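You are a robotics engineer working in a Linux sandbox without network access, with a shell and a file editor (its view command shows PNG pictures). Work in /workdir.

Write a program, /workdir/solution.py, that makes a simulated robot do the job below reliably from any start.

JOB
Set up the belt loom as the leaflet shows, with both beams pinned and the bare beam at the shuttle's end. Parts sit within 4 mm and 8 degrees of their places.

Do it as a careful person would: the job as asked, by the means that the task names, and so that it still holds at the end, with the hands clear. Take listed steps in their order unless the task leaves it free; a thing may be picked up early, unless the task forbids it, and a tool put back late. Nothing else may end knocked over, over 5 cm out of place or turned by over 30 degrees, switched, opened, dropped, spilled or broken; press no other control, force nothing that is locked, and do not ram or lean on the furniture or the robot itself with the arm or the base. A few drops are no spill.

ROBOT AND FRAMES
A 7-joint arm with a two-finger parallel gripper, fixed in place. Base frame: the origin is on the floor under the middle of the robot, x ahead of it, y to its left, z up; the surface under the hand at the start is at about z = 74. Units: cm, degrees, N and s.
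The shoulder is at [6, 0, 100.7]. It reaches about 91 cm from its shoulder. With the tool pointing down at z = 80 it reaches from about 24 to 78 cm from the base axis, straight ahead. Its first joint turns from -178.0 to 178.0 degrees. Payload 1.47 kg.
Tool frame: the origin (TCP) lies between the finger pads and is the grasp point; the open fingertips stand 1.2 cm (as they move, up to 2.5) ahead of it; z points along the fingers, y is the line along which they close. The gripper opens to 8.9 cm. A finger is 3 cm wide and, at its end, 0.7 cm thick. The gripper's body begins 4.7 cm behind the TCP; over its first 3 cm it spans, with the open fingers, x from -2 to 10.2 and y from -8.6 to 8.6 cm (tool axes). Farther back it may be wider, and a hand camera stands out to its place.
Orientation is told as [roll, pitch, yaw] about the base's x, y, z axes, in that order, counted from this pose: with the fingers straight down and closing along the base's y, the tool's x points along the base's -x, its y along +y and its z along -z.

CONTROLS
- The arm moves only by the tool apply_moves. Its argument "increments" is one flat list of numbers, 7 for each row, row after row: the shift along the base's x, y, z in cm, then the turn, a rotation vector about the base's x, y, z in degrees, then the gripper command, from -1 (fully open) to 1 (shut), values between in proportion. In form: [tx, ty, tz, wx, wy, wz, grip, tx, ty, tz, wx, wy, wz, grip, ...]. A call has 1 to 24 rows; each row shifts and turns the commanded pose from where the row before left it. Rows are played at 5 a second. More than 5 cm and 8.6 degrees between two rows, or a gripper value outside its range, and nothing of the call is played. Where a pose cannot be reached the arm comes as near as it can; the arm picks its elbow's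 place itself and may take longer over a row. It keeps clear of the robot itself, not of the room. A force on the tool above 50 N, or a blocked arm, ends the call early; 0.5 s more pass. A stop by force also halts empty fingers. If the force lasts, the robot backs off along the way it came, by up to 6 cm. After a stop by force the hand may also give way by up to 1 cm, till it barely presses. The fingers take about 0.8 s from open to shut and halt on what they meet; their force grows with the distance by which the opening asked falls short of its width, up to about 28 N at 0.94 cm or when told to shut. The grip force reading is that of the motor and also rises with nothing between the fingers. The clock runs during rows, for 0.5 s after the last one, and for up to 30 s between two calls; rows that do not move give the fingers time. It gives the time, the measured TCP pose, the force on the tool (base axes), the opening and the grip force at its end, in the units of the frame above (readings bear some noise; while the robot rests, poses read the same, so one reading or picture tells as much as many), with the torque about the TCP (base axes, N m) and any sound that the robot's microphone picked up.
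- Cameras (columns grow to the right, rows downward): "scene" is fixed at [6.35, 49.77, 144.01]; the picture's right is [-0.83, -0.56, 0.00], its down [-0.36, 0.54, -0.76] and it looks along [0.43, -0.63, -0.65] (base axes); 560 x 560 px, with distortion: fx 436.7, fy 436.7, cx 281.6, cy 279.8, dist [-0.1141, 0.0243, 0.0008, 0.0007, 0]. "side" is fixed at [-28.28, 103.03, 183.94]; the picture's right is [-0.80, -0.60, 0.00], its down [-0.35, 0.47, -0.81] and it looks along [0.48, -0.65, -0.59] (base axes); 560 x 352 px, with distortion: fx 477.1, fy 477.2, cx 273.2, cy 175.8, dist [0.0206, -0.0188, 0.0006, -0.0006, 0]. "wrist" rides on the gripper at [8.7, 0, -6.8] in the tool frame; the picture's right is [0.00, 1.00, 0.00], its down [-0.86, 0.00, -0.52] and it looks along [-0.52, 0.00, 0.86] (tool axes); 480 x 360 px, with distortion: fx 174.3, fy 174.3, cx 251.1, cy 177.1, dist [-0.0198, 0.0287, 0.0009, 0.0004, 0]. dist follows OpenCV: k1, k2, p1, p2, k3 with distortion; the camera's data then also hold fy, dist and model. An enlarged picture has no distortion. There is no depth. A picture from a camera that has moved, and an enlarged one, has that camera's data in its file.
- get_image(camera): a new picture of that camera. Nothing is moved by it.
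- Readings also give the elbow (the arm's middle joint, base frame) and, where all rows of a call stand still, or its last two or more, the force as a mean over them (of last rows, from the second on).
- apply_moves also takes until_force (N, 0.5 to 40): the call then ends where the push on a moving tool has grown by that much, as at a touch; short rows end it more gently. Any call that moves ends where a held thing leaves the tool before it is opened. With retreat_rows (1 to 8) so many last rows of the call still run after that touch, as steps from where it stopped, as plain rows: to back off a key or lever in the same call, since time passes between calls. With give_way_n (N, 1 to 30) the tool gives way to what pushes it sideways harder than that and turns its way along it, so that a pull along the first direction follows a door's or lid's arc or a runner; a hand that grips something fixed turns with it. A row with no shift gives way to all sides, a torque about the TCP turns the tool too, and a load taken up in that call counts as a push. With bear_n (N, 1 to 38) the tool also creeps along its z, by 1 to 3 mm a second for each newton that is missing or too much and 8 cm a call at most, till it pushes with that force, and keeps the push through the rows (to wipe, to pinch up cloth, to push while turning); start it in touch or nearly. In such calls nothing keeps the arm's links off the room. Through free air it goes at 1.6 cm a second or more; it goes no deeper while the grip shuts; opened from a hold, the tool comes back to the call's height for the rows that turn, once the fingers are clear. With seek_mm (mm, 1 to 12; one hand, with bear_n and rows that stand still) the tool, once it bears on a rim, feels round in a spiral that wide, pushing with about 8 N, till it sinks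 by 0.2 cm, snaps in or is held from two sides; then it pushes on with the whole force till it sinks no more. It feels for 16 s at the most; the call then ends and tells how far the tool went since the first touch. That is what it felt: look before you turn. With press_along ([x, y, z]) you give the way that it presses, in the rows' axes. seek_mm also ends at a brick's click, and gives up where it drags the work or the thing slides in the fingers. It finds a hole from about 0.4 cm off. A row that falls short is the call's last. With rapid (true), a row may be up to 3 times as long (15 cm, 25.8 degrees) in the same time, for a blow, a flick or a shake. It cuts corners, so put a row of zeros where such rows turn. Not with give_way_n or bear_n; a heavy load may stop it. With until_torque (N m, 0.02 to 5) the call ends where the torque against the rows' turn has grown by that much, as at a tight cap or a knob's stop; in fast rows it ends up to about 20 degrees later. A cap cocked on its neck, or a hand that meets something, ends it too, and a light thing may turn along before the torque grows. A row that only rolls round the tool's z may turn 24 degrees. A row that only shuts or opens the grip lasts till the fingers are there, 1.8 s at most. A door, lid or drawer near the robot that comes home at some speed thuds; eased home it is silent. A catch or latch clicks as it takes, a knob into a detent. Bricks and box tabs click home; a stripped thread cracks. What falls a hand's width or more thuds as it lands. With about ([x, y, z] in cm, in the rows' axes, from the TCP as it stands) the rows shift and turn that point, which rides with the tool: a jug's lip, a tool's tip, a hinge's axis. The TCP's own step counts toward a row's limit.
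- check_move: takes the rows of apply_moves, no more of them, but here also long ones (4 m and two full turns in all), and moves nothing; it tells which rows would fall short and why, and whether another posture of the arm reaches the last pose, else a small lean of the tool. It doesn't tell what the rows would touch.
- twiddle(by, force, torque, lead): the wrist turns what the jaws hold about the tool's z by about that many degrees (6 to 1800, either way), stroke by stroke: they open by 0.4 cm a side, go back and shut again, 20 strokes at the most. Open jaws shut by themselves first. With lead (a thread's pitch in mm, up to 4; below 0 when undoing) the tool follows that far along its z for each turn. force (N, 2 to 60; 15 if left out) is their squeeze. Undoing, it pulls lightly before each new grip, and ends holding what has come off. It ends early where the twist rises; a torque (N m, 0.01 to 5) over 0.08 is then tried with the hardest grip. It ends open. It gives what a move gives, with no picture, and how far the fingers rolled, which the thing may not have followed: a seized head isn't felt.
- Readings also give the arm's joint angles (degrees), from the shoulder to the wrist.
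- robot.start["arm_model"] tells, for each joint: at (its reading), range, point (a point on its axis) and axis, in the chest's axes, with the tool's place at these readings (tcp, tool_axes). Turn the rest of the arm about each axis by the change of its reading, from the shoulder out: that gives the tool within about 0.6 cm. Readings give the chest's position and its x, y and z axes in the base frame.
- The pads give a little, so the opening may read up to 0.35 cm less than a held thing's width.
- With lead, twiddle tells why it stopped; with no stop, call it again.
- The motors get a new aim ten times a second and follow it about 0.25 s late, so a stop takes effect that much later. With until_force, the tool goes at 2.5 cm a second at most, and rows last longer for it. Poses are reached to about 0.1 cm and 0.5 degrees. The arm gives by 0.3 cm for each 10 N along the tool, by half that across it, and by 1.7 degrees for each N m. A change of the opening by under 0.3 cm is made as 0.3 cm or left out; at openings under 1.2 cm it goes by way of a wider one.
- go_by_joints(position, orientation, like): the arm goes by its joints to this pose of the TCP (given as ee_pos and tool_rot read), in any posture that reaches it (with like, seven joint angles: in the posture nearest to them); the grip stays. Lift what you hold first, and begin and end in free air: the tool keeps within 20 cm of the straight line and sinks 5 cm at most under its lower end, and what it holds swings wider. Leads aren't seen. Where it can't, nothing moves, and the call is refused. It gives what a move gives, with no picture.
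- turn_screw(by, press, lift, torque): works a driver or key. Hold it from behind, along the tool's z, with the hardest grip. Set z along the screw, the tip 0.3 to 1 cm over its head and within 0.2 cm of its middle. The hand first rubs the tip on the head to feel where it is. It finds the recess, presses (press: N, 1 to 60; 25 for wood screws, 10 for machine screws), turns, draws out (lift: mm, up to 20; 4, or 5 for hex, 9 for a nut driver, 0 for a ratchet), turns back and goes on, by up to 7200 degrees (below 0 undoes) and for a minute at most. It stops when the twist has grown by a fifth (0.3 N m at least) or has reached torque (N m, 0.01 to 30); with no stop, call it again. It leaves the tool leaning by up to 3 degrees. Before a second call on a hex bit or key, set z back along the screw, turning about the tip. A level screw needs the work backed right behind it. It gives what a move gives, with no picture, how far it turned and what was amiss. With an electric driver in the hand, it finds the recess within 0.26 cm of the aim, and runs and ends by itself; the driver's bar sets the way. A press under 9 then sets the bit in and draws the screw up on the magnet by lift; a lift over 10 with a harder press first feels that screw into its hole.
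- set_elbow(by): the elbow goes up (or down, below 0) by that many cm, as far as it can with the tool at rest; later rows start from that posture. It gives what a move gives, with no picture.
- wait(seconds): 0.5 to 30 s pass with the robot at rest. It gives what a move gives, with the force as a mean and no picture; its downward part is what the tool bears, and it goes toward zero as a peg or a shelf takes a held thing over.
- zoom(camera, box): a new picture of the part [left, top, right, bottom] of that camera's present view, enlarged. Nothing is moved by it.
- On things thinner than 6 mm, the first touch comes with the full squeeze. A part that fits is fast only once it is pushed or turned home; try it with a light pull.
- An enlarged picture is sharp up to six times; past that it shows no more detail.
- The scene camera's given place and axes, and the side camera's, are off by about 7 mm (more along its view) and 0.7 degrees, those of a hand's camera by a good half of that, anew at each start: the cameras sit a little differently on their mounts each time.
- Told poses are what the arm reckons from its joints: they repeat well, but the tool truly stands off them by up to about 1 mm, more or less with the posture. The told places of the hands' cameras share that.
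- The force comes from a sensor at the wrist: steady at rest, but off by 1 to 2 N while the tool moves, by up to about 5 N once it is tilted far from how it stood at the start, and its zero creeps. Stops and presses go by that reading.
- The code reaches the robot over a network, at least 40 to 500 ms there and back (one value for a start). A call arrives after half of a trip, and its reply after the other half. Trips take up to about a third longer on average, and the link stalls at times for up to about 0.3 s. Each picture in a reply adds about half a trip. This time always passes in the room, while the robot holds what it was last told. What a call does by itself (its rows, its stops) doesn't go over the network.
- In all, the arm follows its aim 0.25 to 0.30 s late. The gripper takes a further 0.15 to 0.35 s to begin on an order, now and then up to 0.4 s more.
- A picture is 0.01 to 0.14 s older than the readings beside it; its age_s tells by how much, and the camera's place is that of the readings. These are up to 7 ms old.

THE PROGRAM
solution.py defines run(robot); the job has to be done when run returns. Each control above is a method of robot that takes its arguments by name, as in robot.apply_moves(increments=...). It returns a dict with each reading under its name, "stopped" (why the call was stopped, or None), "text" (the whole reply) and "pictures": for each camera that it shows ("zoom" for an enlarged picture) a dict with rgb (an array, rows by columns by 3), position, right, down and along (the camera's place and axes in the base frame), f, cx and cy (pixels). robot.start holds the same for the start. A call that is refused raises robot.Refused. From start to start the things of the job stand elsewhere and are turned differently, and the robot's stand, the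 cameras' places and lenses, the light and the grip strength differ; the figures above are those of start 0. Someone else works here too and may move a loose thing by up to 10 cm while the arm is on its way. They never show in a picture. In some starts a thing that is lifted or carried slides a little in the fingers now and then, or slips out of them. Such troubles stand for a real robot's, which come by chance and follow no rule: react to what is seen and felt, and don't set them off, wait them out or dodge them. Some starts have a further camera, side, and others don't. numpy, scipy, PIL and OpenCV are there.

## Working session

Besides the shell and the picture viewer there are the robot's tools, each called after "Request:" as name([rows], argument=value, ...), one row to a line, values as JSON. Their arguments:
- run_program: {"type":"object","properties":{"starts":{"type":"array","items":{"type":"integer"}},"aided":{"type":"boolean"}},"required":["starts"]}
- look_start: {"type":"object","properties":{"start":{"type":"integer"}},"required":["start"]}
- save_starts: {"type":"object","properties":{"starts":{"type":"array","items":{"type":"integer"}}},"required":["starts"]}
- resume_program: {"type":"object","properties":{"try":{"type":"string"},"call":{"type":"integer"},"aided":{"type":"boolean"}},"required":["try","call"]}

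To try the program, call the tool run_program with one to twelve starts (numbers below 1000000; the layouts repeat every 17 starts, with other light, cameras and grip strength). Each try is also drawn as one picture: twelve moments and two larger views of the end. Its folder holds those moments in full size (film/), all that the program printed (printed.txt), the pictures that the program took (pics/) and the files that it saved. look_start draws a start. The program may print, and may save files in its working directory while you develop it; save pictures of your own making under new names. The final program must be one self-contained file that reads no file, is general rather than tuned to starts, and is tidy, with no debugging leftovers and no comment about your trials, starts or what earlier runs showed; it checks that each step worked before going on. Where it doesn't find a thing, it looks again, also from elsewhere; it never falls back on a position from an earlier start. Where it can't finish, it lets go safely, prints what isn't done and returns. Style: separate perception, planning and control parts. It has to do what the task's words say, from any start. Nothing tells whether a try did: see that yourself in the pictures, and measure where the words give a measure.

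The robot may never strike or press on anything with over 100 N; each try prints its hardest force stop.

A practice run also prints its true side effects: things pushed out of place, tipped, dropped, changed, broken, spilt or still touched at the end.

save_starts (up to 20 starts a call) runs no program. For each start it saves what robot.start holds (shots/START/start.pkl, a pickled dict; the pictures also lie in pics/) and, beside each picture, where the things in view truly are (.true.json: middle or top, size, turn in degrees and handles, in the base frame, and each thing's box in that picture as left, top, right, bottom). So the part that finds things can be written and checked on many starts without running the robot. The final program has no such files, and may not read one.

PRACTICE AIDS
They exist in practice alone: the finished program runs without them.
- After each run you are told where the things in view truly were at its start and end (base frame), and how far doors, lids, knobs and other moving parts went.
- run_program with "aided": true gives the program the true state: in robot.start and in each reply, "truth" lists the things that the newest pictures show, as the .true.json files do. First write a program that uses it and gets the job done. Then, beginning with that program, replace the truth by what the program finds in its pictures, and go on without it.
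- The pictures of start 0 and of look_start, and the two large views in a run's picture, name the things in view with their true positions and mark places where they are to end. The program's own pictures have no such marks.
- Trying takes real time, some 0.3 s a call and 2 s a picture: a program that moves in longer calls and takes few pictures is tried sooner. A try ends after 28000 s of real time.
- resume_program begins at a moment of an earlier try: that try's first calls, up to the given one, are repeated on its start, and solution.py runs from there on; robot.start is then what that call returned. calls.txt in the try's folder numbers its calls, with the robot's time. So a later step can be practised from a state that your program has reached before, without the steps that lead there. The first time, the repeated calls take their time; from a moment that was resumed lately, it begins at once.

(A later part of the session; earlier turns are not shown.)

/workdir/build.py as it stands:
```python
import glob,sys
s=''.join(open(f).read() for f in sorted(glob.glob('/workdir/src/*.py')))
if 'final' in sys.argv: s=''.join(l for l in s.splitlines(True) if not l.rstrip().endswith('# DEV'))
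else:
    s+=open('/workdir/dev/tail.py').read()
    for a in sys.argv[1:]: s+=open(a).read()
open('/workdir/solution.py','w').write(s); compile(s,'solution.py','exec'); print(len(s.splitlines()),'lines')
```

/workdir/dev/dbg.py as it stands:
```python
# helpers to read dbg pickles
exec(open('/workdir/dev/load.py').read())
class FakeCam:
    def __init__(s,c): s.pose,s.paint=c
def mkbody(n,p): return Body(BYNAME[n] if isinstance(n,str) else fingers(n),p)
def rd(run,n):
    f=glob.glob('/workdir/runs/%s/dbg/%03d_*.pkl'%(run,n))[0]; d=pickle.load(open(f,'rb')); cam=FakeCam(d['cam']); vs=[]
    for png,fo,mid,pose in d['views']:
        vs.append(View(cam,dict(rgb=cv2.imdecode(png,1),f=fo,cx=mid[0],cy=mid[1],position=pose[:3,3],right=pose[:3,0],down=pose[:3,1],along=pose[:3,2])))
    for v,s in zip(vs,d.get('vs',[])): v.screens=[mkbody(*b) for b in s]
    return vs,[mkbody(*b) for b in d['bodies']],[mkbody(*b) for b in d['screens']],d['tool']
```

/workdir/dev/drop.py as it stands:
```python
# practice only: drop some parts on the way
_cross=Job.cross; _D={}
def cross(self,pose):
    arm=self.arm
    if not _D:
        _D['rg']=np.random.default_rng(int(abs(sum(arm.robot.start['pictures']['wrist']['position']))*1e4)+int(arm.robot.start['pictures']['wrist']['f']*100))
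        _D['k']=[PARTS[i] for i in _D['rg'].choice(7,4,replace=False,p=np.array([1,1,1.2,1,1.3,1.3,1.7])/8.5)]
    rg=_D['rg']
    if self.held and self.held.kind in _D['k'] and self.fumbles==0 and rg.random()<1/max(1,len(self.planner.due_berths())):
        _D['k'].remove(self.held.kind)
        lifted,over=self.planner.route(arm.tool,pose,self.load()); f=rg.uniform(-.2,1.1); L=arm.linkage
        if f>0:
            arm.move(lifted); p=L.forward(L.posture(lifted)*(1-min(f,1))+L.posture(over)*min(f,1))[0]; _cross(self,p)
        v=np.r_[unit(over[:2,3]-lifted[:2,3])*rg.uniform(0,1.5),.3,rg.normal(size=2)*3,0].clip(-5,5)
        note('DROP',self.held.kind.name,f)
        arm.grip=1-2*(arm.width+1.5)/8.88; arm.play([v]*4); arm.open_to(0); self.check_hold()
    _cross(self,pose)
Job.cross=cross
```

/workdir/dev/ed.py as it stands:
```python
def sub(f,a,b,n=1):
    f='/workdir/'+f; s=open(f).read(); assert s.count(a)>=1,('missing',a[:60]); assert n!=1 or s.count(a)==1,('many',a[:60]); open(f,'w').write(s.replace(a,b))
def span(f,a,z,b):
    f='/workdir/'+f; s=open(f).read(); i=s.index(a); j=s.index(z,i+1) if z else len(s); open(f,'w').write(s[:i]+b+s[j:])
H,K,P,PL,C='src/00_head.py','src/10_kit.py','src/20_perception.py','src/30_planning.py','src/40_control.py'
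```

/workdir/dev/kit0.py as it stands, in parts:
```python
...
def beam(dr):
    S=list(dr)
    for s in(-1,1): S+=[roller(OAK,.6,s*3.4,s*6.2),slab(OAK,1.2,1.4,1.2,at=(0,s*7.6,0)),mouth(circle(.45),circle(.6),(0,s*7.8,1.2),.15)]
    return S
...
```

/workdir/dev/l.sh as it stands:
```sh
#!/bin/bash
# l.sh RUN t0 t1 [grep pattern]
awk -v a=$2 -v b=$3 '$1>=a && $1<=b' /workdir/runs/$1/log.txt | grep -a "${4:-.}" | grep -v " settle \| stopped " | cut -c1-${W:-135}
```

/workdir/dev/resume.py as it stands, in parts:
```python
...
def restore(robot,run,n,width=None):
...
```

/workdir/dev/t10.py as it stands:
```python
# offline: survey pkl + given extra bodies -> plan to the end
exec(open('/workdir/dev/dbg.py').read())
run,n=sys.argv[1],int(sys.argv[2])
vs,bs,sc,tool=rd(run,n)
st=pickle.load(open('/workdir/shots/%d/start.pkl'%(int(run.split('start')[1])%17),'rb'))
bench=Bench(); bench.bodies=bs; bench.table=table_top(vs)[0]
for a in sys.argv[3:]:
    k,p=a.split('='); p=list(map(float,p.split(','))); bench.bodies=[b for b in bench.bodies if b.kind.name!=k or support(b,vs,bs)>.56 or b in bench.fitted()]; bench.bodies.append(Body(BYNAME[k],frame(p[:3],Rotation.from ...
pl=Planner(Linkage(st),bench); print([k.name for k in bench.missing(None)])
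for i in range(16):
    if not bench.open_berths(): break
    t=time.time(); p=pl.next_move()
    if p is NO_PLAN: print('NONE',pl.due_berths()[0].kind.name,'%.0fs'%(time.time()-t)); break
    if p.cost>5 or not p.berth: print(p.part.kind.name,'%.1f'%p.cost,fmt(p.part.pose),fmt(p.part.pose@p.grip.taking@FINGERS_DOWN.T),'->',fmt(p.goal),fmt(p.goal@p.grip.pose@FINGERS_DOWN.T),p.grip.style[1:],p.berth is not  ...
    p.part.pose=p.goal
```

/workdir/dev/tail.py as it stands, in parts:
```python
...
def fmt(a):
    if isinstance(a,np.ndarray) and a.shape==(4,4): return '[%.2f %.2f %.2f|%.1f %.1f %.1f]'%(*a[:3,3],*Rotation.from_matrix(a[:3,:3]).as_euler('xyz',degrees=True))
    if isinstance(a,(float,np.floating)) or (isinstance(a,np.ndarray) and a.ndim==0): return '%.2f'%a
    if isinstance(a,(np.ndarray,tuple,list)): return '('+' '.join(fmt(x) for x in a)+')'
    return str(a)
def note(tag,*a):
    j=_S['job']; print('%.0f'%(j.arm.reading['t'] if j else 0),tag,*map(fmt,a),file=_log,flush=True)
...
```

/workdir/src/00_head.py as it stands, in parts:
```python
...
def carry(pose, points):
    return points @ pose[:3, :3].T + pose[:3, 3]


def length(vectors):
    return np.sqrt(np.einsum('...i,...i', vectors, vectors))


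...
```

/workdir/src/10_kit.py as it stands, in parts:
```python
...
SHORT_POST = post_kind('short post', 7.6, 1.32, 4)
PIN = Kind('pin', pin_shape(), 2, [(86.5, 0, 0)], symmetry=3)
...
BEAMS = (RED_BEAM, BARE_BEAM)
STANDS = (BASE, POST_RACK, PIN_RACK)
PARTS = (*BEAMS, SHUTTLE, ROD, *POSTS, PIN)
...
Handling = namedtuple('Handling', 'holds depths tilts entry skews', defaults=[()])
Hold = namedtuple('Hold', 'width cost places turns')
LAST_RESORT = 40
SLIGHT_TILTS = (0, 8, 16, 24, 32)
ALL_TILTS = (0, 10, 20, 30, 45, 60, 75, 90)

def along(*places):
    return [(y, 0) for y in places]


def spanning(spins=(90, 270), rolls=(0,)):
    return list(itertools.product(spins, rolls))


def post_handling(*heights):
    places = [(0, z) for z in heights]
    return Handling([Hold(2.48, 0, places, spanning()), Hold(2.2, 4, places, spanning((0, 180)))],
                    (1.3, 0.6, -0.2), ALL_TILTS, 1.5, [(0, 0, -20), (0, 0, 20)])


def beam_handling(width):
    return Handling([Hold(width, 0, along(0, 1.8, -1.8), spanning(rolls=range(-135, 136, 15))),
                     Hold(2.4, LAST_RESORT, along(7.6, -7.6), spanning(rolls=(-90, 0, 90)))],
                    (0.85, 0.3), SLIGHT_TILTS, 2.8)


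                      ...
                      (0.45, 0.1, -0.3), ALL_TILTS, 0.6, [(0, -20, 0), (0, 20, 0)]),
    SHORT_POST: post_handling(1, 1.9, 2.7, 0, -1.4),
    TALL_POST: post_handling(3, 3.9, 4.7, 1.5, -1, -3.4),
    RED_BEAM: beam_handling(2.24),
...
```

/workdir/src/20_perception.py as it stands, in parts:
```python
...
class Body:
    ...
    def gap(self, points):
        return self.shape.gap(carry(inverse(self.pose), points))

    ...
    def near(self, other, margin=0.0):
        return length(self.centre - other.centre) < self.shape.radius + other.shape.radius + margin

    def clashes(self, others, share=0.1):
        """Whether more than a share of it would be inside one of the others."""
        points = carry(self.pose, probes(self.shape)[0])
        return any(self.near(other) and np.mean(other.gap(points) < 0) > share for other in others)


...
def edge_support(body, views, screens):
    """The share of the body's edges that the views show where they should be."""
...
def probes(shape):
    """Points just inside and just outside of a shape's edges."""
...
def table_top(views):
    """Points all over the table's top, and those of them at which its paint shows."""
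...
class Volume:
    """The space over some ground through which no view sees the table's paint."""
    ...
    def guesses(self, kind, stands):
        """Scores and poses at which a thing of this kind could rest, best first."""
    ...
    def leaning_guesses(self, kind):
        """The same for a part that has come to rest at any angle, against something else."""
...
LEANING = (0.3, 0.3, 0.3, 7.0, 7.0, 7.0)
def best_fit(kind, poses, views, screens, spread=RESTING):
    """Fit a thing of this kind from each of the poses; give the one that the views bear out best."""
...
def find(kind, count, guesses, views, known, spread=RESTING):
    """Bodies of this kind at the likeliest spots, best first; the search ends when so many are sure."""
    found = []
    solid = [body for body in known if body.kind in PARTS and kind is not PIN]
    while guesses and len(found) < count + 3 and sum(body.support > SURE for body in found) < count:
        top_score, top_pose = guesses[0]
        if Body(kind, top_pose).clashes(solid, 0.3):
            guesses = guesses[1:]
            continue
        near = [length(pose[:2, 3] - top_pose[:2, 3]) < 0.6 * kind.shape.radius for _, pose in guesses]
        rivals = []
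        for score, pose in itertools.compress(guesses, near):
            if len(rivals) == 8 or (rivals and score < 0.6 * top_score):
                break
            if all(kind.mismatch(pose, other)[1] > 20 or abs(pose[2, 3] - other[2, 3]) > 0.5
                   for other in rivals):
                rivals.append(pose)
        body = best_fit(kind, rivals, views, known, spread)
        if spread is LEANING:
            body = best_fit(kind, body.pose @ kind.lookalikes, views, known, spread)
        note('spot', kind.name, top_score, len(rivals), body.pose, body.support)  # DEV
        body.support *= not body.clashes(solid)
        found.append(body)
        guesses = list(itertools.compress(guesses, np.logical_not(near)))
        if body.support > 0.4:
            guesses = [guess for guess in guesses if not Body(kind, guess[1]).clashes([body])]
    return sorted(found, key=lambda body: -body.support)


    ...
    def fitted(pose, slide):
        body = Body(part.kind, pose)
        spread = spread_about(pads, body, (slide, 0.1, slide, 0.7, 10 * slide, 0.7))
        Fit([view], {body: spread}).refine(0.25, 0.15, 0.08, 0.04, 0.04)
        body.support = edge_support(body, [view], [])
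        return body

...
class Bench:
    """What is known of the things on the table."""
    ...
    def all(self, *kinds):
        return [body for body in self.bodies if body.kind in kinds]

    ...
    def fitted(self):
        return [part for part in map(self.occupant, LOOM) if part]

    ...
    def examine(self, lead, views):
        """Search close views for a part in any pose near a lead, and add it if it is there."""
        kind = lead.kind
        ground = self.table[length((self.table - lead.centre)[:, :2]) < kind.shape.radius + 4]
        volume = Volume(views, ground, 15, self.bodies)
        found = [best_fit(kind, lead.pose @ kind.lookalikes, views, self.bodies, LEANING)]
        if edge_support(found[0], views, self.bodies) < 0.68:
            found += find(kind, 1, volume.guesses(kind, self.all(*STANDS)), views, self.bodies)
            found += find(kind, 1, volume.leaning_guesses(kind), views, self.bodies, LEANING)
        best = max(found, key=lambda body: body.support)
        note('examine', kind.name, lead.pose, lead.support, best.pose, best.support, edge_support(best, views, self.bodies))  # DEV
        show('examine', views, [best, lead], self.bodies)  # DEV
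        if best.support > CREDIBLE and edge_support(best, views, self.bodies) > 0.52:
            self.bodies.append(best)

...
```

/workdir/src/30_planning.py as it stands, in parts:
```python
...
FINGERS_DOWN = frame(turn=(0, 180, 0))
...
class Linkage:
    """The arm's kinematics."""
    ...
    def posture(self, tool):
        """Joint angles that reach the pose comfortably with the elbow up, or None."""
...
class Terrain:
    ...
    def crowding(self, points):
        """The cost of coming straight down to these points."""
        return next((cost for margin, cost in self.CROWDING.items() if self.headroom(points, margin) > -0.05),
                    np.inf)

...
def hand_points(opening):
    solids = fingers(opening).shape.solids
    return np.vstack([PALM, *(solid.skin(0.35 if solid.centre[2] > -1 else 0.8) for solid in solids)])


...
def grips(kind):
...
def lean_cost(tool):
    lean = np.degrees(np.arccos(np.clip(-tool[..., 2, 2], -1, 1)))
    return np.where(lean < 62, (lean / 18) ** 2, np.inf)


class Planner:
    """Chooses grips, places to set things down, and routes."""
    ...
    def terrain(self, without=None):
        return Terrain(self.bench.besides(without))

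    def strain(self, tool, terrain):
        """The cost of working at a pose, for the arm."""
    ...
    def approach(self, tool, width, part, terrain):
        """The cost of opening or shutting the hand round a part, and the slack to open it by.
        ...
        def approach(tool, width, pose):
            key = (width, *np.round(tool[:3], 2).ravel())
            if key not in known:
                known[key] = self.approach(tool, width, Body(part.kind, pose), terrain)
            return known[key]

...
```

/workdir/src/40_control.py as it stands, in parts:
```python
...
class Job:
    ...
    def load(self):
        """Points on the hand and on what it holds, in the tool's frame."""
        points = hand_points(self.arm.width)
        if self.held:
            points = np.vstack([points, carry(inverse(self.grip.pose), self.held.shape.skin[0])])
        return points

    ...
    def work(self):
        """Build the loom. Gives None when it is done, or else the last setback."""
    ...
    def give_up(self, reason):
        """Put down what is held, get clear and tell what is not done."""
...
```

```bash
cd /workdir && python3 - <<'EOF'
exec(open('dev/ed.py').read())
span(K,"def post_handling","def beam_handling",'''def post_handling(heights, *other_holds):
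    places = [(0, z) for z in heights]
    return Handling([Hold(2.48, 0, places, spanning()), Hold(2.2, 4, places, spanning((0, 180))), *other_holds],
                    (1.3, 0.6, -0.2), ALL_TILTS, 1.5, [(0, 0, -20), (0, 0, 20)])


''')
sub(K,"post_handling(1, 1.9, 2.7, 0, -1.4)","""post_handling((1, 1.9, 2.7, 0, -1.4),
                              Hold(7.6, LAST_RESORT, along(0), spanning(range(0, 360, 90), (-90, 90))))""")
sub(K,"post_handling(3, 3.9, 4.7, 1.5, -1, -3.4)","post_handling((3, 3.9, 4.7, 1.5, -1, -3.4))")
EOF
python3 dev/t10.py 017_start55 37; cat dev/resume.py dev/x3.py; ls runs | tr '\n' ' '; W=120 dev/l.sh 017_start59 680 700; grep -n "68[0-9]\.\|69[0-3]\." runs/017_start59/calls.txt | cut -c1-100
```

```text
[]
NONE short post 93s
# restore(robot, RUN, n): a Job rebuilt from a dbg pickle, for resume_program
import glob
class _Res(_Spy):
    def __init__(s,r,st): _Spy.__init__(s,r); s.start=st
def restore(robot,run,n,width=None):
    d=pickle.load(open(glob.glob('/workdir/runs/%s/dbg/%03d_*.pkl'%(run,n))[0],'rb'))
    st=pickle.load(open('/workdir/shots/%d/start.pkl'%(int(run.split('start')[1])%17),'rb'))
    st.update(robot.wait(seconds=.5)); st['pictures']=robot.get_image(camera='wrist')['pictures']
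    job=Job(_Res(robot,st)); job.arm.camera.pose,job.arm.camera.paint=d['cam']; job.calibrated=True
    by={k.name:k for k in KINDS}; job.bench.bodies=[Body(by[a],p) for a,p in d['bodies']]
    if width:
        job.held=job.bench.bodies.pop(); job.grip=Grip(0,None,None,inverse(job.held.pose)@d['tool'],width); job.arm.grip=1.
    return job
def run(robot):
    k=int(os.getcwd().split('/')[-1][:3])
    job=restore(robot,'017_start59',76,1.6); arm=job.arm
    berth=[b for b in LOOM if b.kind is PIN][0]; goal=job.bench.seat(berth,job.held.pose); seated=goal@job.grip.pose
    def pin(): return [(t['centre'],t['tilt']) for t in arm.reading['truth'] if 'brass' in t['name'] and t['centre'][1]>-10][0]
    rg=np.random.default_rng(k); arm.open_to(2.6)
    for i in range(200):
        s=frame((*rg.uniform(-.05,.05,2),0))@seated; arm.move(s); arm.open_to(0)
        if k%2==0: arm.move(raised(s,.25))
        else: arm.move(raised(s,-.05))
        a=pin(); f=arm.reading['force']
        arm.open_to(2.6 if k%2==0 else 1.9); b=pin(); note('X',i,difference(arm.tool,seated)[:3],f,a,b)
        if b[0][2]>80.3 or b[1]>8: break
    print(k%2,i,a,b)
002_start0 003_start0 004_start0 005_start0 006_start1 006_start19 006_start20 006_start24 006_start26 006_start27 006_start30 006_start31 006_start32 006_start33 007_start0 007_start26 008_start0 009_start35 009_start36 009_start37 009_start38 009_start39 009_start40 010_start36 010_start37 011_start41 011_start42 011_start43 011_start44 011_start45 011_start46 011_start47 011_start48 011_start49 011_start50 011_start51 012_start46 013_start41 013_start46 014_start41 015_start47 016_start41 016_start46 016_start47 016_start52 016_start53 016_start54 017_start55 017_start56 017_start57 017_start58 017_start59 017_start63 018_start59 019_start59 020_start59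 021_start59 022_start59 023_start59 024_start59 025_start59 026_start59 027_start59 683 entered True (0.04 -0.02 2.42) (0.00 0.10 -0.20)
686 lowered (0.07 -0.05 0.03) (0.20 0.80 3.00)
689 truth bare beam (36.10 -19.10 81.00) 88.00 15
689 base (-0.01 0.01 0.01 0.01 0.02 -0.01) 0.76
689 guess bare beam [36.07 -19.04 80.99|-0.1 -28.4 88.1] 0.51
689 guess bare beam [36.07 -19.07 80.99|-0.1 -19.1 88.9] 0.53
689 guess bare beam [36.07 -19.06 80.99|-0.1 -5.4 88.6] 0.58
689 guess bare beam [36.08 -19.05 80.99|-0.0 14.4 88.0] 0.79
689 guess bare beam [36.07 -19.05 80.99|0.0 14.4 88.0] 0.79
689 guess bare beam [36.08 -19.05 80.99|0.0 14.5 88.0] 0.79
689 guess bare beam [36.07 -19.05 80.99|0.0 14.6 88.0] 0.79
689 guess bare beam [36.08 -19.06 80.98|-0.3 -50.6 89.2] 0.53
689 guess bare beam [36.08 -19.06 80.97|0.1 39.3 88.6] 0.53
689 guess bare beam [36.07 -19.07 80.96|0.1 -75.2 87.9] 0.69
689 guess bare beam [36.08 -19.05 80.99|0.1 63.4 88.3] 0.53
689 guess bare beam [36.14 -19.04 80.88|-11.3 -86.5 98.4] 0.59
689 guess bare beam [36.06 -19.05 80.99|179.4 76.1 -92.6] 0.77
689 guess bare beam [36.12 -19.00 80.90|-1.0 0.5 86.4] 0.56
689 inspect bare beam [36.08 -19.05 80.99|-0.0 14.4 88.0] (0.02 0.10 -0.04 -14.53 0.66 0.31) 0.79 0.80
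689 show 61 inspect
689 check [13.44 0.10 5.69|0.0 14.4 -179.8]
689 ==== plan pin 0.00 [44.48 -49.09 83.95|179.8 0.2 15.0] [29.20 8.17 84.80|-179.9 -0.0 -62.2] 2.00 2.00 True
700 stranger 0.00
457:457 680.0 s apply_moves
458:458 681.0 s apply_moves
459:459 682.9 s apply_moves
460:460 685.8 s apply_moves
461:461 687.1 s apply_moves
462:462 688.8 s apply_moves
463:463 689.0 s zoom
464:464 689.3 s zoom
465:465 693.9 s apply_moves
```

```bash
cd /workdir && cat > /tmp/q.py <<'EOF'
exec(open('/workdir/dev/dbg.py').read())
run,n='017_start55',37
vs,bs,sc,tool=rd(run,n)
st=pickle.load(open('/workdir/shots/%d/start.pkl'%(55%17),'rb'))
bench=Bench(); bench.bodies=bs; bench.table=table_top(vs)[0]
pl=Planner(Linkage(st),bench)
for b in bs: print(b.kind.name,fmt(b.pose),b in bench.fitted())
part=[b for b in bench.all(SHORT_POST) if b not in bench.fitted()][0]; T=pl.terrain(part)
for g in grips(SHORT_POST):
    t=part.pose@g.taking
    if g.width>7 and lean_cost(t)<99: print(fmt(t@FINGERS_DOWN.T),g.style[3],pl.approach(t,g.width,part,T),pl.strain(t,T),pl.linkage.posture(t) is not None,T.crowding(carry(t,hand_points(8.4))))
EOF
python3 /tmp/q.py | awk '{$1=$1};1' | head -70
```

```text
loom base [47.79 5.49 75.28|-0.0 0.1 -5.3] False
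leaflet [87.15 1.78 87.53|-0.1 -0.5 -90.9] False
post rack [53.67 30.29 75.30|-0.9 0.1 81.6] False
pin rack [62.86 -31.02 75.78|0.0 -0.5 -96.1] False
red warp beam [60.07 -8.82 75.20|0.1 -0.5 91.6] False
bare beam [51.34 -14.13 75.32|0.2 -3.5 -90.2] False
heddle rod [63.01 -29.44 78.13|0.9 -0.9 -96.3] False
tall post [55.72 23.88 80.83|-0.2 -0.0 82.0] False
tall post [56.61 29.83 80.84|-0.2 0.1 82.5] False
shuttle [53.27 5.03 77.18|0.1 -0.1 -5.7] True
short post [33.89 1.98 78.75|-0.2 0.1 174.3] True
short post [34.82 11.49 78.78|-0.3 -0.1 -5.2] True
short post [71.03 43.34 75.16|89.3 -0.4 117.8] False
short post [60.82 -0.54 78.70|0.2 -0.2 -5.1] True
pin [59.67 -33.15 78.86|0.1 0.2 -98.1] False
pin [65.59 -33.81 78.88|0.1 -0.4 -95.3] False
[71.48 42.47 75.84|-1.3 -55.3 118.8] 1.3 (inf, None) inf False inf
[71.51 42.42 75.75|-1.5 -60.3 119.1] 1.3 (inf, None) inf False inf
[71.38 42.65 76.07|-1.0 -40.4 118.4] 1.3 (inf, None) inf False inf
[71.42 42.58 76.00|-1.1 -45.3 118.5] 1.3 (inf, None) inf False inf
[71.25 42.88 76.24|-0.8 -25.4 118.1] 1.3 (inf, None) inf False inf
[71.30 42.80 76.19|-0.9 -30.4 118.2] 1.3 (inf, None) inf False inf
[71.11 43.15 76.34|-0.8 -10.4 117.9] 1.3 (inf, None) inf False inf
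[71.45 42.52 75.92|-1.2 -50.3 118.7] 1.3 (inf, None) inf False inf
[71.21 42.97 76.28|-0.8 -20.4 118.0] 1.3 (inf, None) inf False inf
[71.02 43.33 76.36|-0.7 -0.4 117.8] 1.3 (inf, None) inf False inf
[71.38 42.65 76.07|-1.0 -40.4 118.4] 1.3 (inf, None) inf False inf
[71.11 43.15 76.34|-0.8 -10.4 117.9] 1.3 (inf, None) inf False inf
[70.92 43.51 76.34|-0.8 9.6 117.6] 1.3 (inf, None) inf False inf
[71.30 42.80 76.19|-0.9 -30.4 118.2] 1.3 (inf, None) inf False inf
[71.02 43.33 76.36|-0.7 -0.4 117.8] 1.3 (inf, None) inf False inf
[70.83 43.69 76.29|-0.8 19.6 117.5] 1.3 (inf, None) inf False inf
[71.21 42.97 76.28|-0.8 -20.4 118.0] 1.3 (inf, None) inf False inf
[70.92 43.51 76.34|-0.8 9.6 117.6] 1.3 (inf, None) inf False inf
[70.74 43.86 76.20|-0.9 29.6 117.3] 1.3 (inf, None) inf False inf
[71.11 43.15 76.34|-0.8 -10.4 117.9] 1.3 (inf, None) inf False inf
[70.83 43.69 76.29|-0.8 19.6 117.5] 1.3 (inf, None) inf False inf
[70.66 44.02 76.08|-1.0 39.6 117.1] 1.3 (inf, None) inf False inf
[71.02 43.33 76.36|-0.7 -0.4 117.8] 1.3 (inf, None) inf False inf
[70.74 43.86 76.20|-0.9 29.6 117.3] 1.3 (inf, None) inf False inf
[70.59 44.15 75.93|-1.2 49.6 116.9] 1.3 (inf, None) inf False inf
[70.92 43.51 76.34|-0.8 9.6 117.6] 1.3 (inf, None) inf False inf
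[70.62 44.08 76.01|-1.0 44.6 117.0] 1.3 (inf, None) inf False inf
[70.78 43.78 76.25|-0.8 24.6 117.4] 1.3 (inf, None) inf False inf
[70.54 44.26 75.76|-1.5 59.6 116.5] 1.3 (inf, None) inf False inf
[70.66 44.02 76.08|-1.0 39.6 117.1] 1.3 (inf, None) inf False inf
[70.56 44.21 75.85|-1.3 54.6 116.7] 1.3 (inf, None) inf False inf
[71.51 42.42 75.75|-1.5 -60.3 119.1] 1.3 (inf, None) inf False inf
[71.45 42.52 75.92|-1.2 -50.3 118.7] 1.3 (inf, None) inf False inf
[71.51 42.42 75.75|-1.5 -60.3 119.1] 1.3 (inf, None) inf False inf
[71.38 42.65 76.07|-1.0 -40.4 118.4] 1.3 (inf, None) inf False inf
[71.42 42.58 76.00|-1.1 -45.3 118.5] 1.3 (inf, None) inf False inf
[71.25 42.88 76.24|-0.8 -25.4 118.1] 1.3 (inf, None) inf False inf
[71.30 42.80 76.19|-0.9 -30.4 118.2] 1.3 (inf, None) inf False inf
[71.11 43.15 76.34|-0.8 -10.4 117.9] 1.3 (inf, None) inf False inf
[71.45 42.52 75.92|-1.2 -50.3 118.7] 1.3 (inf, None) inf False inf
[71.16 43.06 76.32|-0.8 -15.4 118.0] 1.3 (inf, None) inf False inf
[70.97 43.42 76.35|-0.7 4.6 117.7] 1.3 (inf, None) inf False inf
[71.34 42.72 76.14|-0.9 -35.4 118.3] 1.3 (inf, None) inf False inf
[71.02 43.33 76.36|-0.7 -0.4 117.8] 1.3 (inf, None) inf False inf
[70.83 43.69 76.29|-0.8 19.6 117.5] 1.3 (inf, None) inf False inf
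[71.21 42.97 76.28|-0.8 -20.4 118.0] 1.3 (inf, None) inf False inf
[70.54 44.26 75.76|1.5 -59.6 -63.5] 1.3 (inf, None) inf False inf
[70.59 44.15 75.93|1.2 -49.6 -63.1] 1.3 (inf, None) inf False inf
[70.54 44.26 75.76|1.5 -59.6 -63.5] 1.3 (inf, None) inf False inf
[70.66 44.02 76.08|1.0 -39.6 -62.9] 1.3 (inf, None) inf False inf
[70.62 44.08 76.01|1.0 -44.6 -63.0] 1.3 (inf, None) inf False inf
[70.78 43.78 76.25|0.8 -24.6 -62.6] 1.3 (inf, None) inf False inf
[70.74 43.86 76.20|0.9 -29.6 -62.7] 1.3 (inf, None) inf False inf
[70.59 44.15 75.93|1.2 -49.6 -63.1] 1.3 (inf, None) inf False infException ignored on flushing sys.stdout:
BrokenPipeError: [Errno 32] Broken pipe
```

```bash
cd /workdir && sed -i 's/if g.width>7 and lean_cost(t)<99/if g.cost<1 and lean_cost(t)<99/' /tmp/q.py && python3 /tmp/q.py | awk '{$1=$1};1' | tail -n +17 | sort -u | head -70
```

```text
[71.90 43.80 76.37|-0.4 0.7 -152.2] 1.3 (inf, None) inf False inf
[71.90 43.80 76.37|0.4 -0.7 27.8] 1.3 (inf, None) inf False inf
[72.18 43.94 76.33|-0.4 -14.3 -152.1] 1.3 (inf, None) inf False inf
[72.18 43.94 76.33|0.4 14.3 27.9] 1.3 (inf, None) inf False inf
[72.43 44.08 76.22|-0.4 -29.3 -152.0] 1.3 (inf, None) inf False inf
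[72.43 44.08 76.22|0.4 29.3 28.0] 1.3 (inf, None) inf False inf
[72.66 44.20 76.03|-0.5 -44.3 -151.9] 1.3 (inf, None) inf False inf
[72.66 44.20 76.03|0.5 44.3 28.1] 1.3 (inf, None) inf False inf
[72.83 44.29 75.78|-0.7 -59.3 -151.6] 1.3 (inf, None) inf False inf
[72.83 44.29 75.78|0.7 59.3 28.4] 1.3 (inf, None) inf False inf
```

```bash
cd /workdir && python3 - <<'EOF'
exec(open('dev/ed.py').read())
sub(K,"ALL_TILTS = (0, 10, 20, 30, 45, 60, 75, 90)","ALL_TILTS = (0, 10, 20, 30, 45, 60, 75, 90, 105, 120, 135)")
EOF
python3 dev/t10.py 017_start55 37 & python3 dev/t3.py 9 10 14; wait
cat > dev/x4.py <<'EOF'
# resume after the beams; drop pins and rod
import json
def run(robot):
    cfg=json.load(open('/workdir/dev/cfg.json')); k=int(os.getcwd().split('/')[-1][:3])
    job=restore(robot,cfg['run'],cfg['n'],cfg.get('width'))
    _D['rg']=np.random.default_rng(cfg.get('seed',k)); _D['k']=[eval(a) for a in cfg['drop']]
    try:
        r=job.work()
        if r: job.give_up(r)
    except Exception: traceback.print_exc(file=_log); print(traceback.format_exc()[-300:])
    note('END real %.0f cpu %.0f'%(time.time()-_S['t0'],time.process_time()))
EOF
python3 - <<'EOF'
exec(open('/workdir/dev/ed.py').read())
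sub('dev/resume.py',"for a,p in d['bodies']]","for a,p in (d['screens'] if len(d['bodies'])<3 else [])+d['bodies'][:1 if len(d['bodies'])<3 else 99]]")
EOF
echo '{"run":"017_start59","n":61,"drop":["PIN","PIN","PIN","ROD"]}' > dev/cfg.json; python3 build.py dev/drop.py dev/resume.py dev/x4.py
```

```text
[]
short post 7.7 [71.03 43.34 75.16|89.3 -0.4 117.8] [69.34 42.44 76.97|-0.4 15.7 -152.3] -> [44.00 51.00 75.10|90.0 0.0 45.0] [42.66 52.34 76.94|0.0 15.0 135.0] (2.48, (0, -1.4), 0.6) False 15s
short post 15.5 [44.00 51.00 75.10|90.0 0.0 45.0] [46.06 48.94 77.01|-0.0 45.0 -45.0] -> [61.68 9.02 78.76|-0.0 0.1 -5.3] [61.86 10.92 81.67|-0.1 -45.0 -95.3] (2.48, (0, 1), -0.2) True 0s
red warp beam 5.0 [60.07 -8.82 75.20|0.1 -0.5 91.6] [60.07 -8.84 77.40|-0.5 -0.1 -178.4] -> [34.36 6.75 80.99|0.0 -0.1 174.7] [34.36 6.75 83.19|-0.1 -0.0 -95.3] (2.24, (0, 0), 0.3) True 1s
9 shu0.2 sho0.0 sho0.0 sho0.0 sho1.5* sho15.5/45,45 tal1.2 tal0.0 red0.0 bar0.0 pin0.6/10,10 pin0.6/10,10 hed0.0 6.2s
10 shu0.3 sho0.6/10,10 sho0.6/10,10 sho1.5/10,10 sho5.5* sho19.5/45,45 tal1.2 tal0.0 red0.4 bar0.0 pin0.0 pin0.6/10,10 hed0.0 9.1s
14 shu3.2 sho0.0 sho0.0 sho0.6/10,10 sho5.5* sho19.5/45,45 tal1.2 tal0.0 red0.7 bar0.0 pin0.0 pin0.0 hed0.0 4.9s
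2077 lines
```

Request:
resume_program(try="017_start59", call=464, aided=true)

```text
start 59: the program ran to its end; ended at 1977 s after 602 calls; force stops 0; side effects: loom pin on the floor; picture: runs/028_start59/film.png
truly, at the start (base frame, cm): loom base middle [36.5, -5.6, 75.3], turned -92.0 degrees; short post middle [61.6, 14.0, 77.8], turned 153.0 degrees; short post middle [55.1, -0.6, 77.8], turned -64.0 degrees; short post middle [50.4, 2.4, 77.8], turned 92.0 degrees; short post middle [61.7, 30.6, 77.8], turned -9.0 degrees; tall post middle [52.6, 24.3, 80.8], turned -79.0 degrees; tall post middle [53.8, 18.4, 80.8], turned -79.0 degrees; red warp beam middle [49.6, -26.2, 75.2], turned -84.0 degrees; bare beam middle [50.4, -33.6, 75.2], turned -90.0 degrees; heddle rod middle [42.8, -44.4, 77.9], turned -107.0 degrees; brass pin middle [38.8, -47.3, 78.9], turned -107.0 degrees; brass pin middle [44.5, -49.1, 78.9], turned -107.0 degrees; weaving shuttle middle [35.5, 22.7, 75.2], turned -59.0 degrees; pin rack middle [42.4, -45.8, 75.8], turned -107.0 degrees
truly, at the end (base frame, cm): loom base middle [36.6, -5.6, 75.3], turned -92.0 degrees; short post middle [31.2, -19.0, 78.8], turned 88.0 degrees; short post middle [41.9, 7.7, 78.8], turned -92.0 degrees; short post middle [32.3, 8.1, 78.8], turned 88.0 degrees; short post middle [40.9, -19.3, 78.8], turned -92.0 degrees; tall post middle [31.9, -2.9, 80.8], turned -92.0 degrees; tall post middle [41.4, -3.3, 80.8], turned 88.0 degrees; red warp beam middle [37.2, 7.9, 81.0], turned -93.0 degrees; bare beam middle [36.1, -19.1, 81.0], turned 88.0 degrees; heddle rod middle [42.8, -44.4, 78.0], turned -107.0 degrees; brass pin middle [4.4, -25.3, 0.6],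 turned -71.0 degrees; brass pin middle [29.4, 8.3, 79.7], turned 55.0 degrees; weaving shuttle middle [36.4, -11.2, 77.2], turned -92.0 degrees; post rack middle [49.7, 23.7, 75.3], turned -79.0 degrees
The loom is not finished, as the fingers did not get the pin. Not seen in place: 1 x pin, 1 x heddle rod
```

```bash
cd /workdir && W=170 dev/l.sh 028_start59 0 9999 'DROP\|SETB\|truth \|plan\|exam\|shut\|at pick\|END' | head -70
```

```text
699 truth leaflet (77.90 -1.30 87.30) -96.00 0
702 truth post rack (49.70 23.70 75.30) -79.00 0
717 kept ((loom  0.73) (leafl 0.80) (post  0.83) (pin r 0.76) (heddl 0.76) (pin 0.59) (pin 0.61) (shutt 0.59) (short 0.69) (short 0.64) (short 0.70) (short 0.69) (tall  0
717 ==== plan pin 0.00 [44.49 -49.11 84.34|179.7 -0.3 -104.3] [29.29 8.17 85.19|-180.0 -0.0 57.8] 2.00 2.00 True
732 truth cream yarn cake (81.00 -55.00 77.00) -90.00 0
739 at pick (0.03 -0.01 0.04) (-0.50 0.50 0.20)
740 shut 1.59 (-0.10 0.10 0.40)
771 truth brass pin (29.30 8.30 79.70) 42.00 0
771 ==== plan pin 0.00 [38.76 -47.31 84.29|-179.6 -0.2 -169.8] [28.27 -18.81 85.24|-180.0 -0.0 -137.1] 2.00 2.00 True
784 at pick (0.05 0.04 0.03) (-0.20 0.20 0.30)
786 shut 1.59 (-0.30 0.30 0.30)
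787 SETBACK the pin slipped out of the fingers
813 kept ((loom  0.75) (leafl 0.84) (post  0.84) (pin r 0.74) (heddl 0.78) (shutt 0.63) (short 0.71) (short 0.65) (short 0.72) (short 0.72) (tall  0.71) (tall  0.76) (red
813 ==== plan pin 0.00 [38.81 -47.21 84.42|179.6 -0.4 -78.3] [28.25 -18.81 85.17|-180.0 -0.1 102.8] 2.00 2.00 True
834 at pick (-0.01 -0.00 0.01) (0.00 0.10 0.40)
835 shut 1.59 (0.00 0.10 0.40)
836 SETBACK the pin slipped out of the fingers
862 kept ((loom  0.73) (leafl 0.83) (post  0.83) (pin r 0.69) (heddl 0.76) (shutt 0.63) (short 0.70) (short 0.69) (short 0.68) (short 0.71) (tall  0.72) (tall  0.75) (red
862 ==== plan pin 0.00 [38.73 -47.29 84.34|179.8 -0.1 -168.2] [28.22 -18.80 85.17|-180.0 0.1 -17.2] 2.00 2.00 True
882 at pick (-0.04 -0.07 0.02) (0.00 0.40 0.00)
885 shut 1.59 (0.50 1.00 2.60)
892 DROP pin 0.80
895 SETBACK the pin slipped out of the fingers
900 truth brass pin (4.40 -25.30 0.60) -71.00 86
920 kept ((loom  0.72) (leafl 0.81) (post  0.85) (pin r 0.75) (heddl 0.77) (shutt 0.61) (short 0.70) (short 0.62) (short 0.68) (short 0.70) (tall  0.71) (tall  0.77) (red
949 examine pin [31.36 -3.94 82.15|4.2 0.7 109.1] 0.44 [29.20 8.29 79.71|0.1 0.0 -92.3] 0.50 0.59
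949 show 18 examine
949 ==== plan pin 45.11 [28.83 8.68 86.16|-179.9 -10.0 -47.3] [28.11 -18.28 86.13|-180.0 -9.9 -77.2] 2.00 2.00 True
978 at pick (-0.02 0.05 0.00) (0.10 0.20 0.20)
979 shut 0.00 (-0.90 0.40 3.00)
981 SETBACK the fingers did not get the pin
1006 kept ((loom  0.76) (leafl 0.83) (post  0.85) (pin r 0.75) (heddl 0.78) (shutt 0.62) (short 0.71) (short 0.65) (short 0.70) (short 0.71) (tall  0.71) (tall  0.75) (re
1031 examine pin [85.12 -37.77 87.75|-127.8 51.0 -174.2] 0.33 [85.12 -37.76 87.75|-127.7 50.8 -174.6] 0.01 0.02
1031 show 22 examine
1034 examine pin [87.63 -38.54 87.22|-111.7 -15.0 -148.1] 0.31 [87.63 -38.54 87.22|-111.7 -15.0 -148.1] 0.00 0.00
1034 show 23 examine
1059 kept ((loom  0.73) (leafl 0.84) (post  0.85) (pin r 0.70) (heddl 0.77) (shutt 0.62) (short 0.70) (short 0.67) (short 0.69) (short 0.71) (tall  0.72) (tall  0.77) (re
1091 examine pin [41.24 -4.05 82.34|-2.8 -12.3 -121.7] 0.36 [29.27 8.31 79.73|-0.0 0.1 -92.1] 0.41 0.58
1091 show 25 examine
1091 SETBACK no way was found to fit the pin
1148 kept ((loom  0.73) (leafl 0.80) (post  0.83) (pin r 0.76) (heddl 0.77) (shutt 0.60) (short 0.71) (short 0.66) (short 0.70) (short 0.68) (tall  0.72) (tall  0.77) (re
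1148 ==== plan pin 45.91 [29.68 7.81 86.16|179.7 -9.9 132.8] [28.12 -18.30 86.12|-180.0 -9.9 -77.2] 2.00 2.00 True
1183 at pick (-0.04 -0.04 0.05) (-0.30 0.30 0.50)
1184 shut 0.00 (-0.60 0.00 3.10)
1186 SETBACK the fingers did not get the pin
1213 kept ((loom  0.75) (leafl 0.84) (post  0.83) (pin r 0.74) (heddl 0.77) (shutt 0.62) (short 0.70) (short 0.66) (short 0.71) (short 0.72) (tall  0.70) (tall  0.76) (re
1233 examine pin [84.50 -37.00 88.38|-81.3 4.7 34.2] 0.32 [84.50 -37.00 88.37|-81.3 4.7 34.2] 0.00 0.01
1233 show 30 examine
1237 examine pin [88.13 -38.77 87.03|116.9 -41.6 7.3] 0.31 [88.13 -38.77 87.03|116.9 -41.6 7.3] 0.00 0.00
1237 show 31 examine
1240 examine pin [87.40 -37.22 87.92|-18.0 78.6 120.3] 0.31 [87.43 -37.25 87.95|-16.3 77.5 122.0] 0.00 0.00
1240 show 32 examine
1265 kept ((loom  0.73) (leafl 0.83) (post  0.86) (pin r 0.68) (heddl 0.76) (shutt 0.63) (short 0.71) (short 0.67) (short 0.71) (short 0.71) (tall  0.71) (tall  0.76) (re
1288 examine pin [40.89 -4.33 82.07|-0.2 6.2 53.4] 0.37 [29.26 8.32 79.72|-0.0 0.0 -92.8] 0.26 0.36
1288 show 34 examine
1315 kept ((loom  0.73) (leafl 0.80) (post  0.84) (pin r 0.76) (heddl 0.77) (shutt 0.58) (short 0.69) (short 0.65) (short 0.71) (short 0.70) (tall  0.72) (tall  0.76) (re
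1340 examine pin [31.36 -4.00 82.21|4.1 1.5 113.2] 0.43 [29.31 8.24 79.70|-0.1 0.0 -92.2] 0.42 0.56
1340 show 36 examine
1340 SETBACK no way was found to fit the pin
1395 kept ((loom  0.76) (leafl 0.83) (post  0.82) (pin r 0.75) (heddl 0.77) (shutt 0.62) (short 0.72) (short 0.65) (short 0.74) (short 0.72) (tall  0.71) (tall  0.76) (re
1395 SETBACK no way was found to fit the pin
1452 kept ((loom  0.72) (leafl 0.83) (post  0.82) (pin r 0.70) (heddl 0.79) (shutt 0.61) (short 0.70) (short 0.67) (short 0.69) (short 0.72) (tall  0.73) (tall  0.76) (re
1452 ==== plan pin 48.33 [28.86 8.55 86.13|179.6 10.2 147.2] [28.11 -18.29 86.12|-180.0 9.9 102.8] 2.00 2.00 True
1484 at pick (0.03 0.04 0.05) (-0.10 0.20 0.20)
1485 shut 0.00 (-1.40 0.20 4.50)
1487 SETBACK the fingers did not get the pin
1515 kept ((loom  0.72) (leafl 0.80) (post  0.82) (pin r 0.76) (heddl 0.77) (shutt 0.62) (short 0.71) (short 0.65) (short 0.70) (short 0.70) (tall  0.71) (tall  0.77) (re
1536 examine pin [30.79 7.84 80.07|-24.5 -2.9 71.8] 0.57 [30.68 7.74 80.01|-22.9 -2.0 71.0] 0.31 0.39
1536 show 42 examine
1568 kept ((loom  0.75) (leafl 0.84) (post  0.80) (pin r 0.74) (heddl 0.78) (shutt 0.62) (short 0.71) (short 0.64) (short 0.73) (short 0.72) (tall  0.71) (tall  0.75) (re
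```

```bash
cd /workdir && python3 - <<'EOF'
exec(open('dev/ed.py').read())
sub(P,'''        """Whether more than a share of it would be inside one of the others."""
        points = carry(self.pose, probes(self.shape)[0])
        return any(self.near(other) and np.mean(other.gap(points) < 0) > share for other in others)
''','''        """Whether more than a share of it would be inside another part. A pin may pass through a beam."""
        points = carry(self.pose, probes(self.shape)[0])
        solid = set(PARTS) - set(BEAMS if self.kind is PIN else ())
        return any(other.kind in solid and self.near(other) and np.mean(other.gap(points) < 0.1) > share
                   for other in others)
''')
sub(P,"""    solid = [body for body in known if body.kind in PARTS and kind is not PIN]
""","")
sub(P,"clashes(solid, 0.3)","clashes(known, 0.3)")
sub(P,"not body.clashes(solid)","not body.clashes(known)")
span(P,"        kind = lead.kind\n        ground","        note('examine'",'''        kind, reach = lead.kind, lead.shape.radius + 4
        volume = Volume(views, self.table[length((self.table - lead.centre)[:, :2]) < reach], 15, self.bodies)
        found = [best_fit(kind, lead.pose @ kind.lookalikes, views, self.bodies, LEANING)]
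        if edge_support(found[0], views, self.bodies) < 0.68:
            found += find(kind, 1, volume.guesses(kind, self.all(*STANDS)), views, self.bodies)
            found += find(kind, 1, volume.leaning_guesses(kind), views, self.bodies, LEANING)
        for body in found:
            body.support *= length(body.centre - lead.centre) < reach and not body.clashes(self.bodies)
        best = max(found, key=lambda body: body.support)
''')
EOF
python3 build.py dev/drop.py dev/resume.py dev/x4.py
```

```text
2079 lines
```

Request:
resume_program(try="017_start59", call=464, aided=true)

```text
start 59: the program ran to its end; ended at 2089 s after 810 calls; force stops 0; side effects: loom pin was dropped, not set down; loom pin was dropped, not set down; picture: runs/029_start59/film.png
truly, at the start (base frame, cm): loom base middle [36.5, -5.6, 75.3], turned -92.0 degrees; short post middle [61.6, 14.0, 77.8], turned 153.0 degrees; short post middle [55.1, -0.6, 77.8], turned -64.0 degrees; short post middle [50.4, 2.4, 77.8], turned 92.0 degrees; short post middle [61.7, 30.6, 77.8], turned -9.0 degrees; tall post middle [52.6, 24.3, 80.8], turned -79.0 degrees; tall post middle [53.8, 18.4, 80.8], turned -79.0 degrees; red warp beam middle [49.6, -26.2, 75.2], turned -84.0 degrees; bare beam middle [50.4, -33.6, 75.2], turned -90.0 degrees; heddle rod middle [42.8, -44.4, 77.9], turned -107.0 degrees; brass pin middle [38.8, -47.3, 78.9], turned -107.0 degrees; brass pin middle [44.5, -49.1, 78.9], turned -107.0 degrees; weaving shuttle middle [35.5, 22.7, 75.2], turned -59.0 degrees; pin rack middle [42.4, -45.8, 75.8], turned -107.0 degrees
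truly, at the end (base frame, cm): loom base middle [36.5, -5.6, 75.3], turned -92.0 degrees; short post middle [31.2, -18.9, 78.8], turned 88.0 degrees; short post middle [41.9, 7.7, 78.8], turned -92.0 degrees; short post middle [32.3, 8.0, 78.8], turned 88.0 degrees; short post middle [40.8, -19.3, 78.8], turned -92.0 degrees; tall post middle [31.9, -2.9, 80.8], turned -93.0 degrees; tall post middle [41.4, -3.3, 80.8], turned 87.0 degrees; red warp beam middle [37.1, 7.8, 81.0], turned -92.0 degrees; bare beam middle [35.9, -19.1, 81.0], turned 88.0 degrees; brass pin middle [32.5, 30.6, 74.6], turned -12.0 degrees; weaving shuttle middle [36.3, -11.2, 77.2], turned -92.0 degrees; post rack middle [49.7, 23.7, 75.3], turned -79.0 degrees
The loom is not finished, as the fingers did not get the pin. Not seen in place: 1 x pin, 1 x heddle rod
```

```bash
cd /workdir && cat > dev/e.sh <<'EOF'
#!/bin/bash
# events of a run
W=${W:-150} /workdir/dev/l.sh $1 ${2:-0} ${3:-99999} 'DROP\|SETB\|truth \|plan\| examine .*\[\|END\|Error' | grep -v 'yarn cake\|leaflet\|rack'
EOF
chmod +x dev/e.sh; dev/e.sh 029_start59 | head -60
```

```text
718 ==== plan pin 0.00 [44.47 -49.08 84.34|179.9 -0.3 -134.7] [29.28 8.17 85.20|180.0 0.0 -122.2] 2.00 2.00 True
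745 DROP pin 0.46
748 SETBACK the pin slipped out of the fingers
754 truth brass pin (55.30 2.90 74.60) -142.00 86
789 examine pin [55.27 3.00 74.58|86.7 -0.0 -21.0] 0.43 [55.26 2.93 74.60|84.7 1.0 -21.3] 0.55 0.63
789 ==== plan pin 0.00 [38.79 -47.35 84.30|179.6 0.2 11.3] [29.29 8.18 85.18|-180.0 0.0 -2.2] 2.00 2.00 True
813 DROP pin 0.31
816 SETBACK the pin slipped out of the fingers
822 truth brass pin (45.40 -27.20 74.60) -40.00 86
861 examine pin [45.15 -28.75 74.64|86.5 -0.0 -13.9] 0.43 [45.37 -27.22 74.63|85.1 -11.5 -12.5] 0.65 0.68
874 examine pin [55.27 2.97 74.61|86.6 -0.0 -21.2] 0.42 [55.28 2.93 74.65|85.3 2.0 -21.4] 0.61 0.69
874 ==== plan pin 15.75 [53.40 -2.13 77.29|-177.4 -40.3 66.9] [27.79 9.79 85.30|180.0 44.9 132.7] 2.00 2.00 True
893 SETBACK the fingers did not get the pin
901 truth brass pin (55.80 3.50 74.60) 170.00 87
937 examine pin [55.76 3.52 74.60|86.7 0.0 -22.6] 0.40 [55.77 3.46 74.64|86.2 -0.0 -22.6] 0.60 0.67
937 ==== plan pin 16.78 [53.68 -1.55 77.19|180.0 -41.2 67.4] [27.78 9.76 85.28|180.0 45.0 132.8] 2.00 2.00 True
959 SETBACK the fingers did not get the pin
967 truth brass pin (57.10 3.60 74.60) 159.00 86
1001 examine pin [57.02 3.59 74.56|86.3 -0.0 -18.9] 0.45 [57.06 3.52 74.78|82.4 64.0 -26.9] 0.60 0.68
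1001 ==== plan pin 19.33 [55.35 -1.66 77.28|-174.4 -41.5 66.0] [27.78 9.77 85.30|180.0 44.9 132.8] 2.00 2.00 True
1023 SETBACK the fingers did not get the pin
1032 truth brass pin (57.40 4.00 74.60) 161.00 86
1068 examine pin [57.40 3.97 74.59|86.5 -0.0 -16.3] 0.48 [57.40 3.97 74.74|86.0 54.3 -20.0] 0.56 0.62
1068 ==== plan pin 23.62 [55.61 -1.23 77.15|172.4 -42.4 78.6] [27.80 9.79 85.30|180.0 44.9 132.7] 2.00 2.00 True
1095 SETBACK the fingers did not get the pin
1104 truth brass pin (58.50 4.30 74.60) -6.00 86
1141 examine pin [58.42 4.26 74.62|86.8 -0.0 -13.3] 0.44 [58.46 4.26 74.72|-85.4 -48.6 162.4] 0.60 0.66
1141 ==== plan pin 29.00 [57.27 -1.07 77.21|-175.0 -41.8 72.4] [27.80 9.78 85.27|180.0 45.0 132.7] 2.00 2.00 True
1163 SETBACK the fingers did not get the pin
1172 truth brass pin (59.20 4.50 74.60) -14.00 86
1210 examine pin [59.17 4.55 74.58|86.6 0.0 -15.3] 0.47 [59.13 4.50 74.54|83.4 -3.8 -14.7] 0.53 0.60
1210 ==== plan pin 18.84 [57.68 -0.38 77.09|175.2 -38.3 78.3] [26.53 -19.72 85.01|179.9 45.0 -152.2] 2.00 2.00 True
1234 SETBACK the fingers did not get the pin
1243 truth brass pin (59.90 5.30 74.60) -7.00 86
1281 examine pin [59.82 5.30 74.59|86.6 0.0 -3.5] 0.46 [59.84 5.29 74.66|86.2 -0.0 -3.0] 0.51 0.58
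1281 ==== plan pin 17.31 [59.56 0.10 76.95|180.0 -41.2 87.0] [26.80 -20.13 85.02|179.9 45.0 -137.3] 2.00 2.00 True
1339 truth brass pin (28.20 -18.80 79.70) 43.00 1
1339 ==== plan pin 16.64 [44.24 -32.57 77.11|-175.4 -40.8 74.1] [27.74 9.80 85.30|180.0 45.0 132.7] 2.00 2.00 True
1358 SETBACK the fingers did not get the pin
1367 truth brass pin (45.30 -26.60 74.60) -22.00 87
1406 examine pin [45.17 -27.01 74.62|86.7 -0.0 175.0] 0.43 [45.26 -26.57 74.60|3.1 85.8 -96.1] 0.67 0.71
1406 ==== plan pin 17.38 [44.39 -31.92 77.19|179.7 -40.8 81.0] [27.79 9.80 85.27|180.0 45.0 132.6] 2.00 2.00 True
1427 SETBACK the fingers did not get the pin
1436 truth brass pin (45.00 -26.00 74.60) -14.00 86
1457 ==== plan pin 19.26 [43.85 -31.26 77.14|180.0 -41.5 78.8] [27.79 9.79 85.29|180.0 44.9 132.7] 2.00 2.00 True
1486 SETBACK the fingers did not get the pin
1495 truth brass pin (46.10 -25.60 74.60) -24.00 86
1534 examine pin [45.67 -27.18 74.64|86.4 -0.0 -20.1] 0.43 [46.07 -25.62 74.66|-85.9 17.8 161.1] 0.57 0.62
1534 ==== plan pin 23.16 [44.09 -30.67 77.23|176.3 -41.0 72.5] [27.80 9.80 85.29|180.0 45.0 132.6] 2.00 2.00 True
1556 SETBACK the fingers did not get the pin
1565 truth brass pin (46.50 -25.20 74.60) -26.00 87
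1604 examine pin [46.22 -26.04 74.65|86.3 0.0 -23.9] 0.46 [46.46 -25.17 74.67|82.0 -63.2 -15.6] 0.60 0.64
1604 ==== plan pin 28.85 [44.23 -30.14 77.20|175.4 -41.3 70.5] [27.80 9.79 85.29|179.9 45.0 132.6] 2.00 2.00 True
1627 SETBACK the fingers did not get the pin
1636 truth brass pin (47.70 -25.10 74.60) 166.00 86
1675 examine pin [47.26 -26.76 74.61|86.5 -0.0 -13.4] 0.42 [47.65 -25.09 74.65|83.0 -47.8 -11.9] 0.55 0.60
1675 ==== plan pin 35.76 [45.95 -30.22 77.29|176.0 -40.2 75.7] [27.80 9.80 85.27|180.0 44.9 132.6] 2.00 2.00 True
1702 SETBACK the fingers did not get the pin
1711 truth brass pin (47.00 -24.40 74.60) -24.00 86
1751 examine pin [47.15 -24.39 74.63|86.7 -0.0 -19.8] 0.51 [47.01 -24.38 74.69|-85.9 26.9 163.2] 0.62 0.67
```

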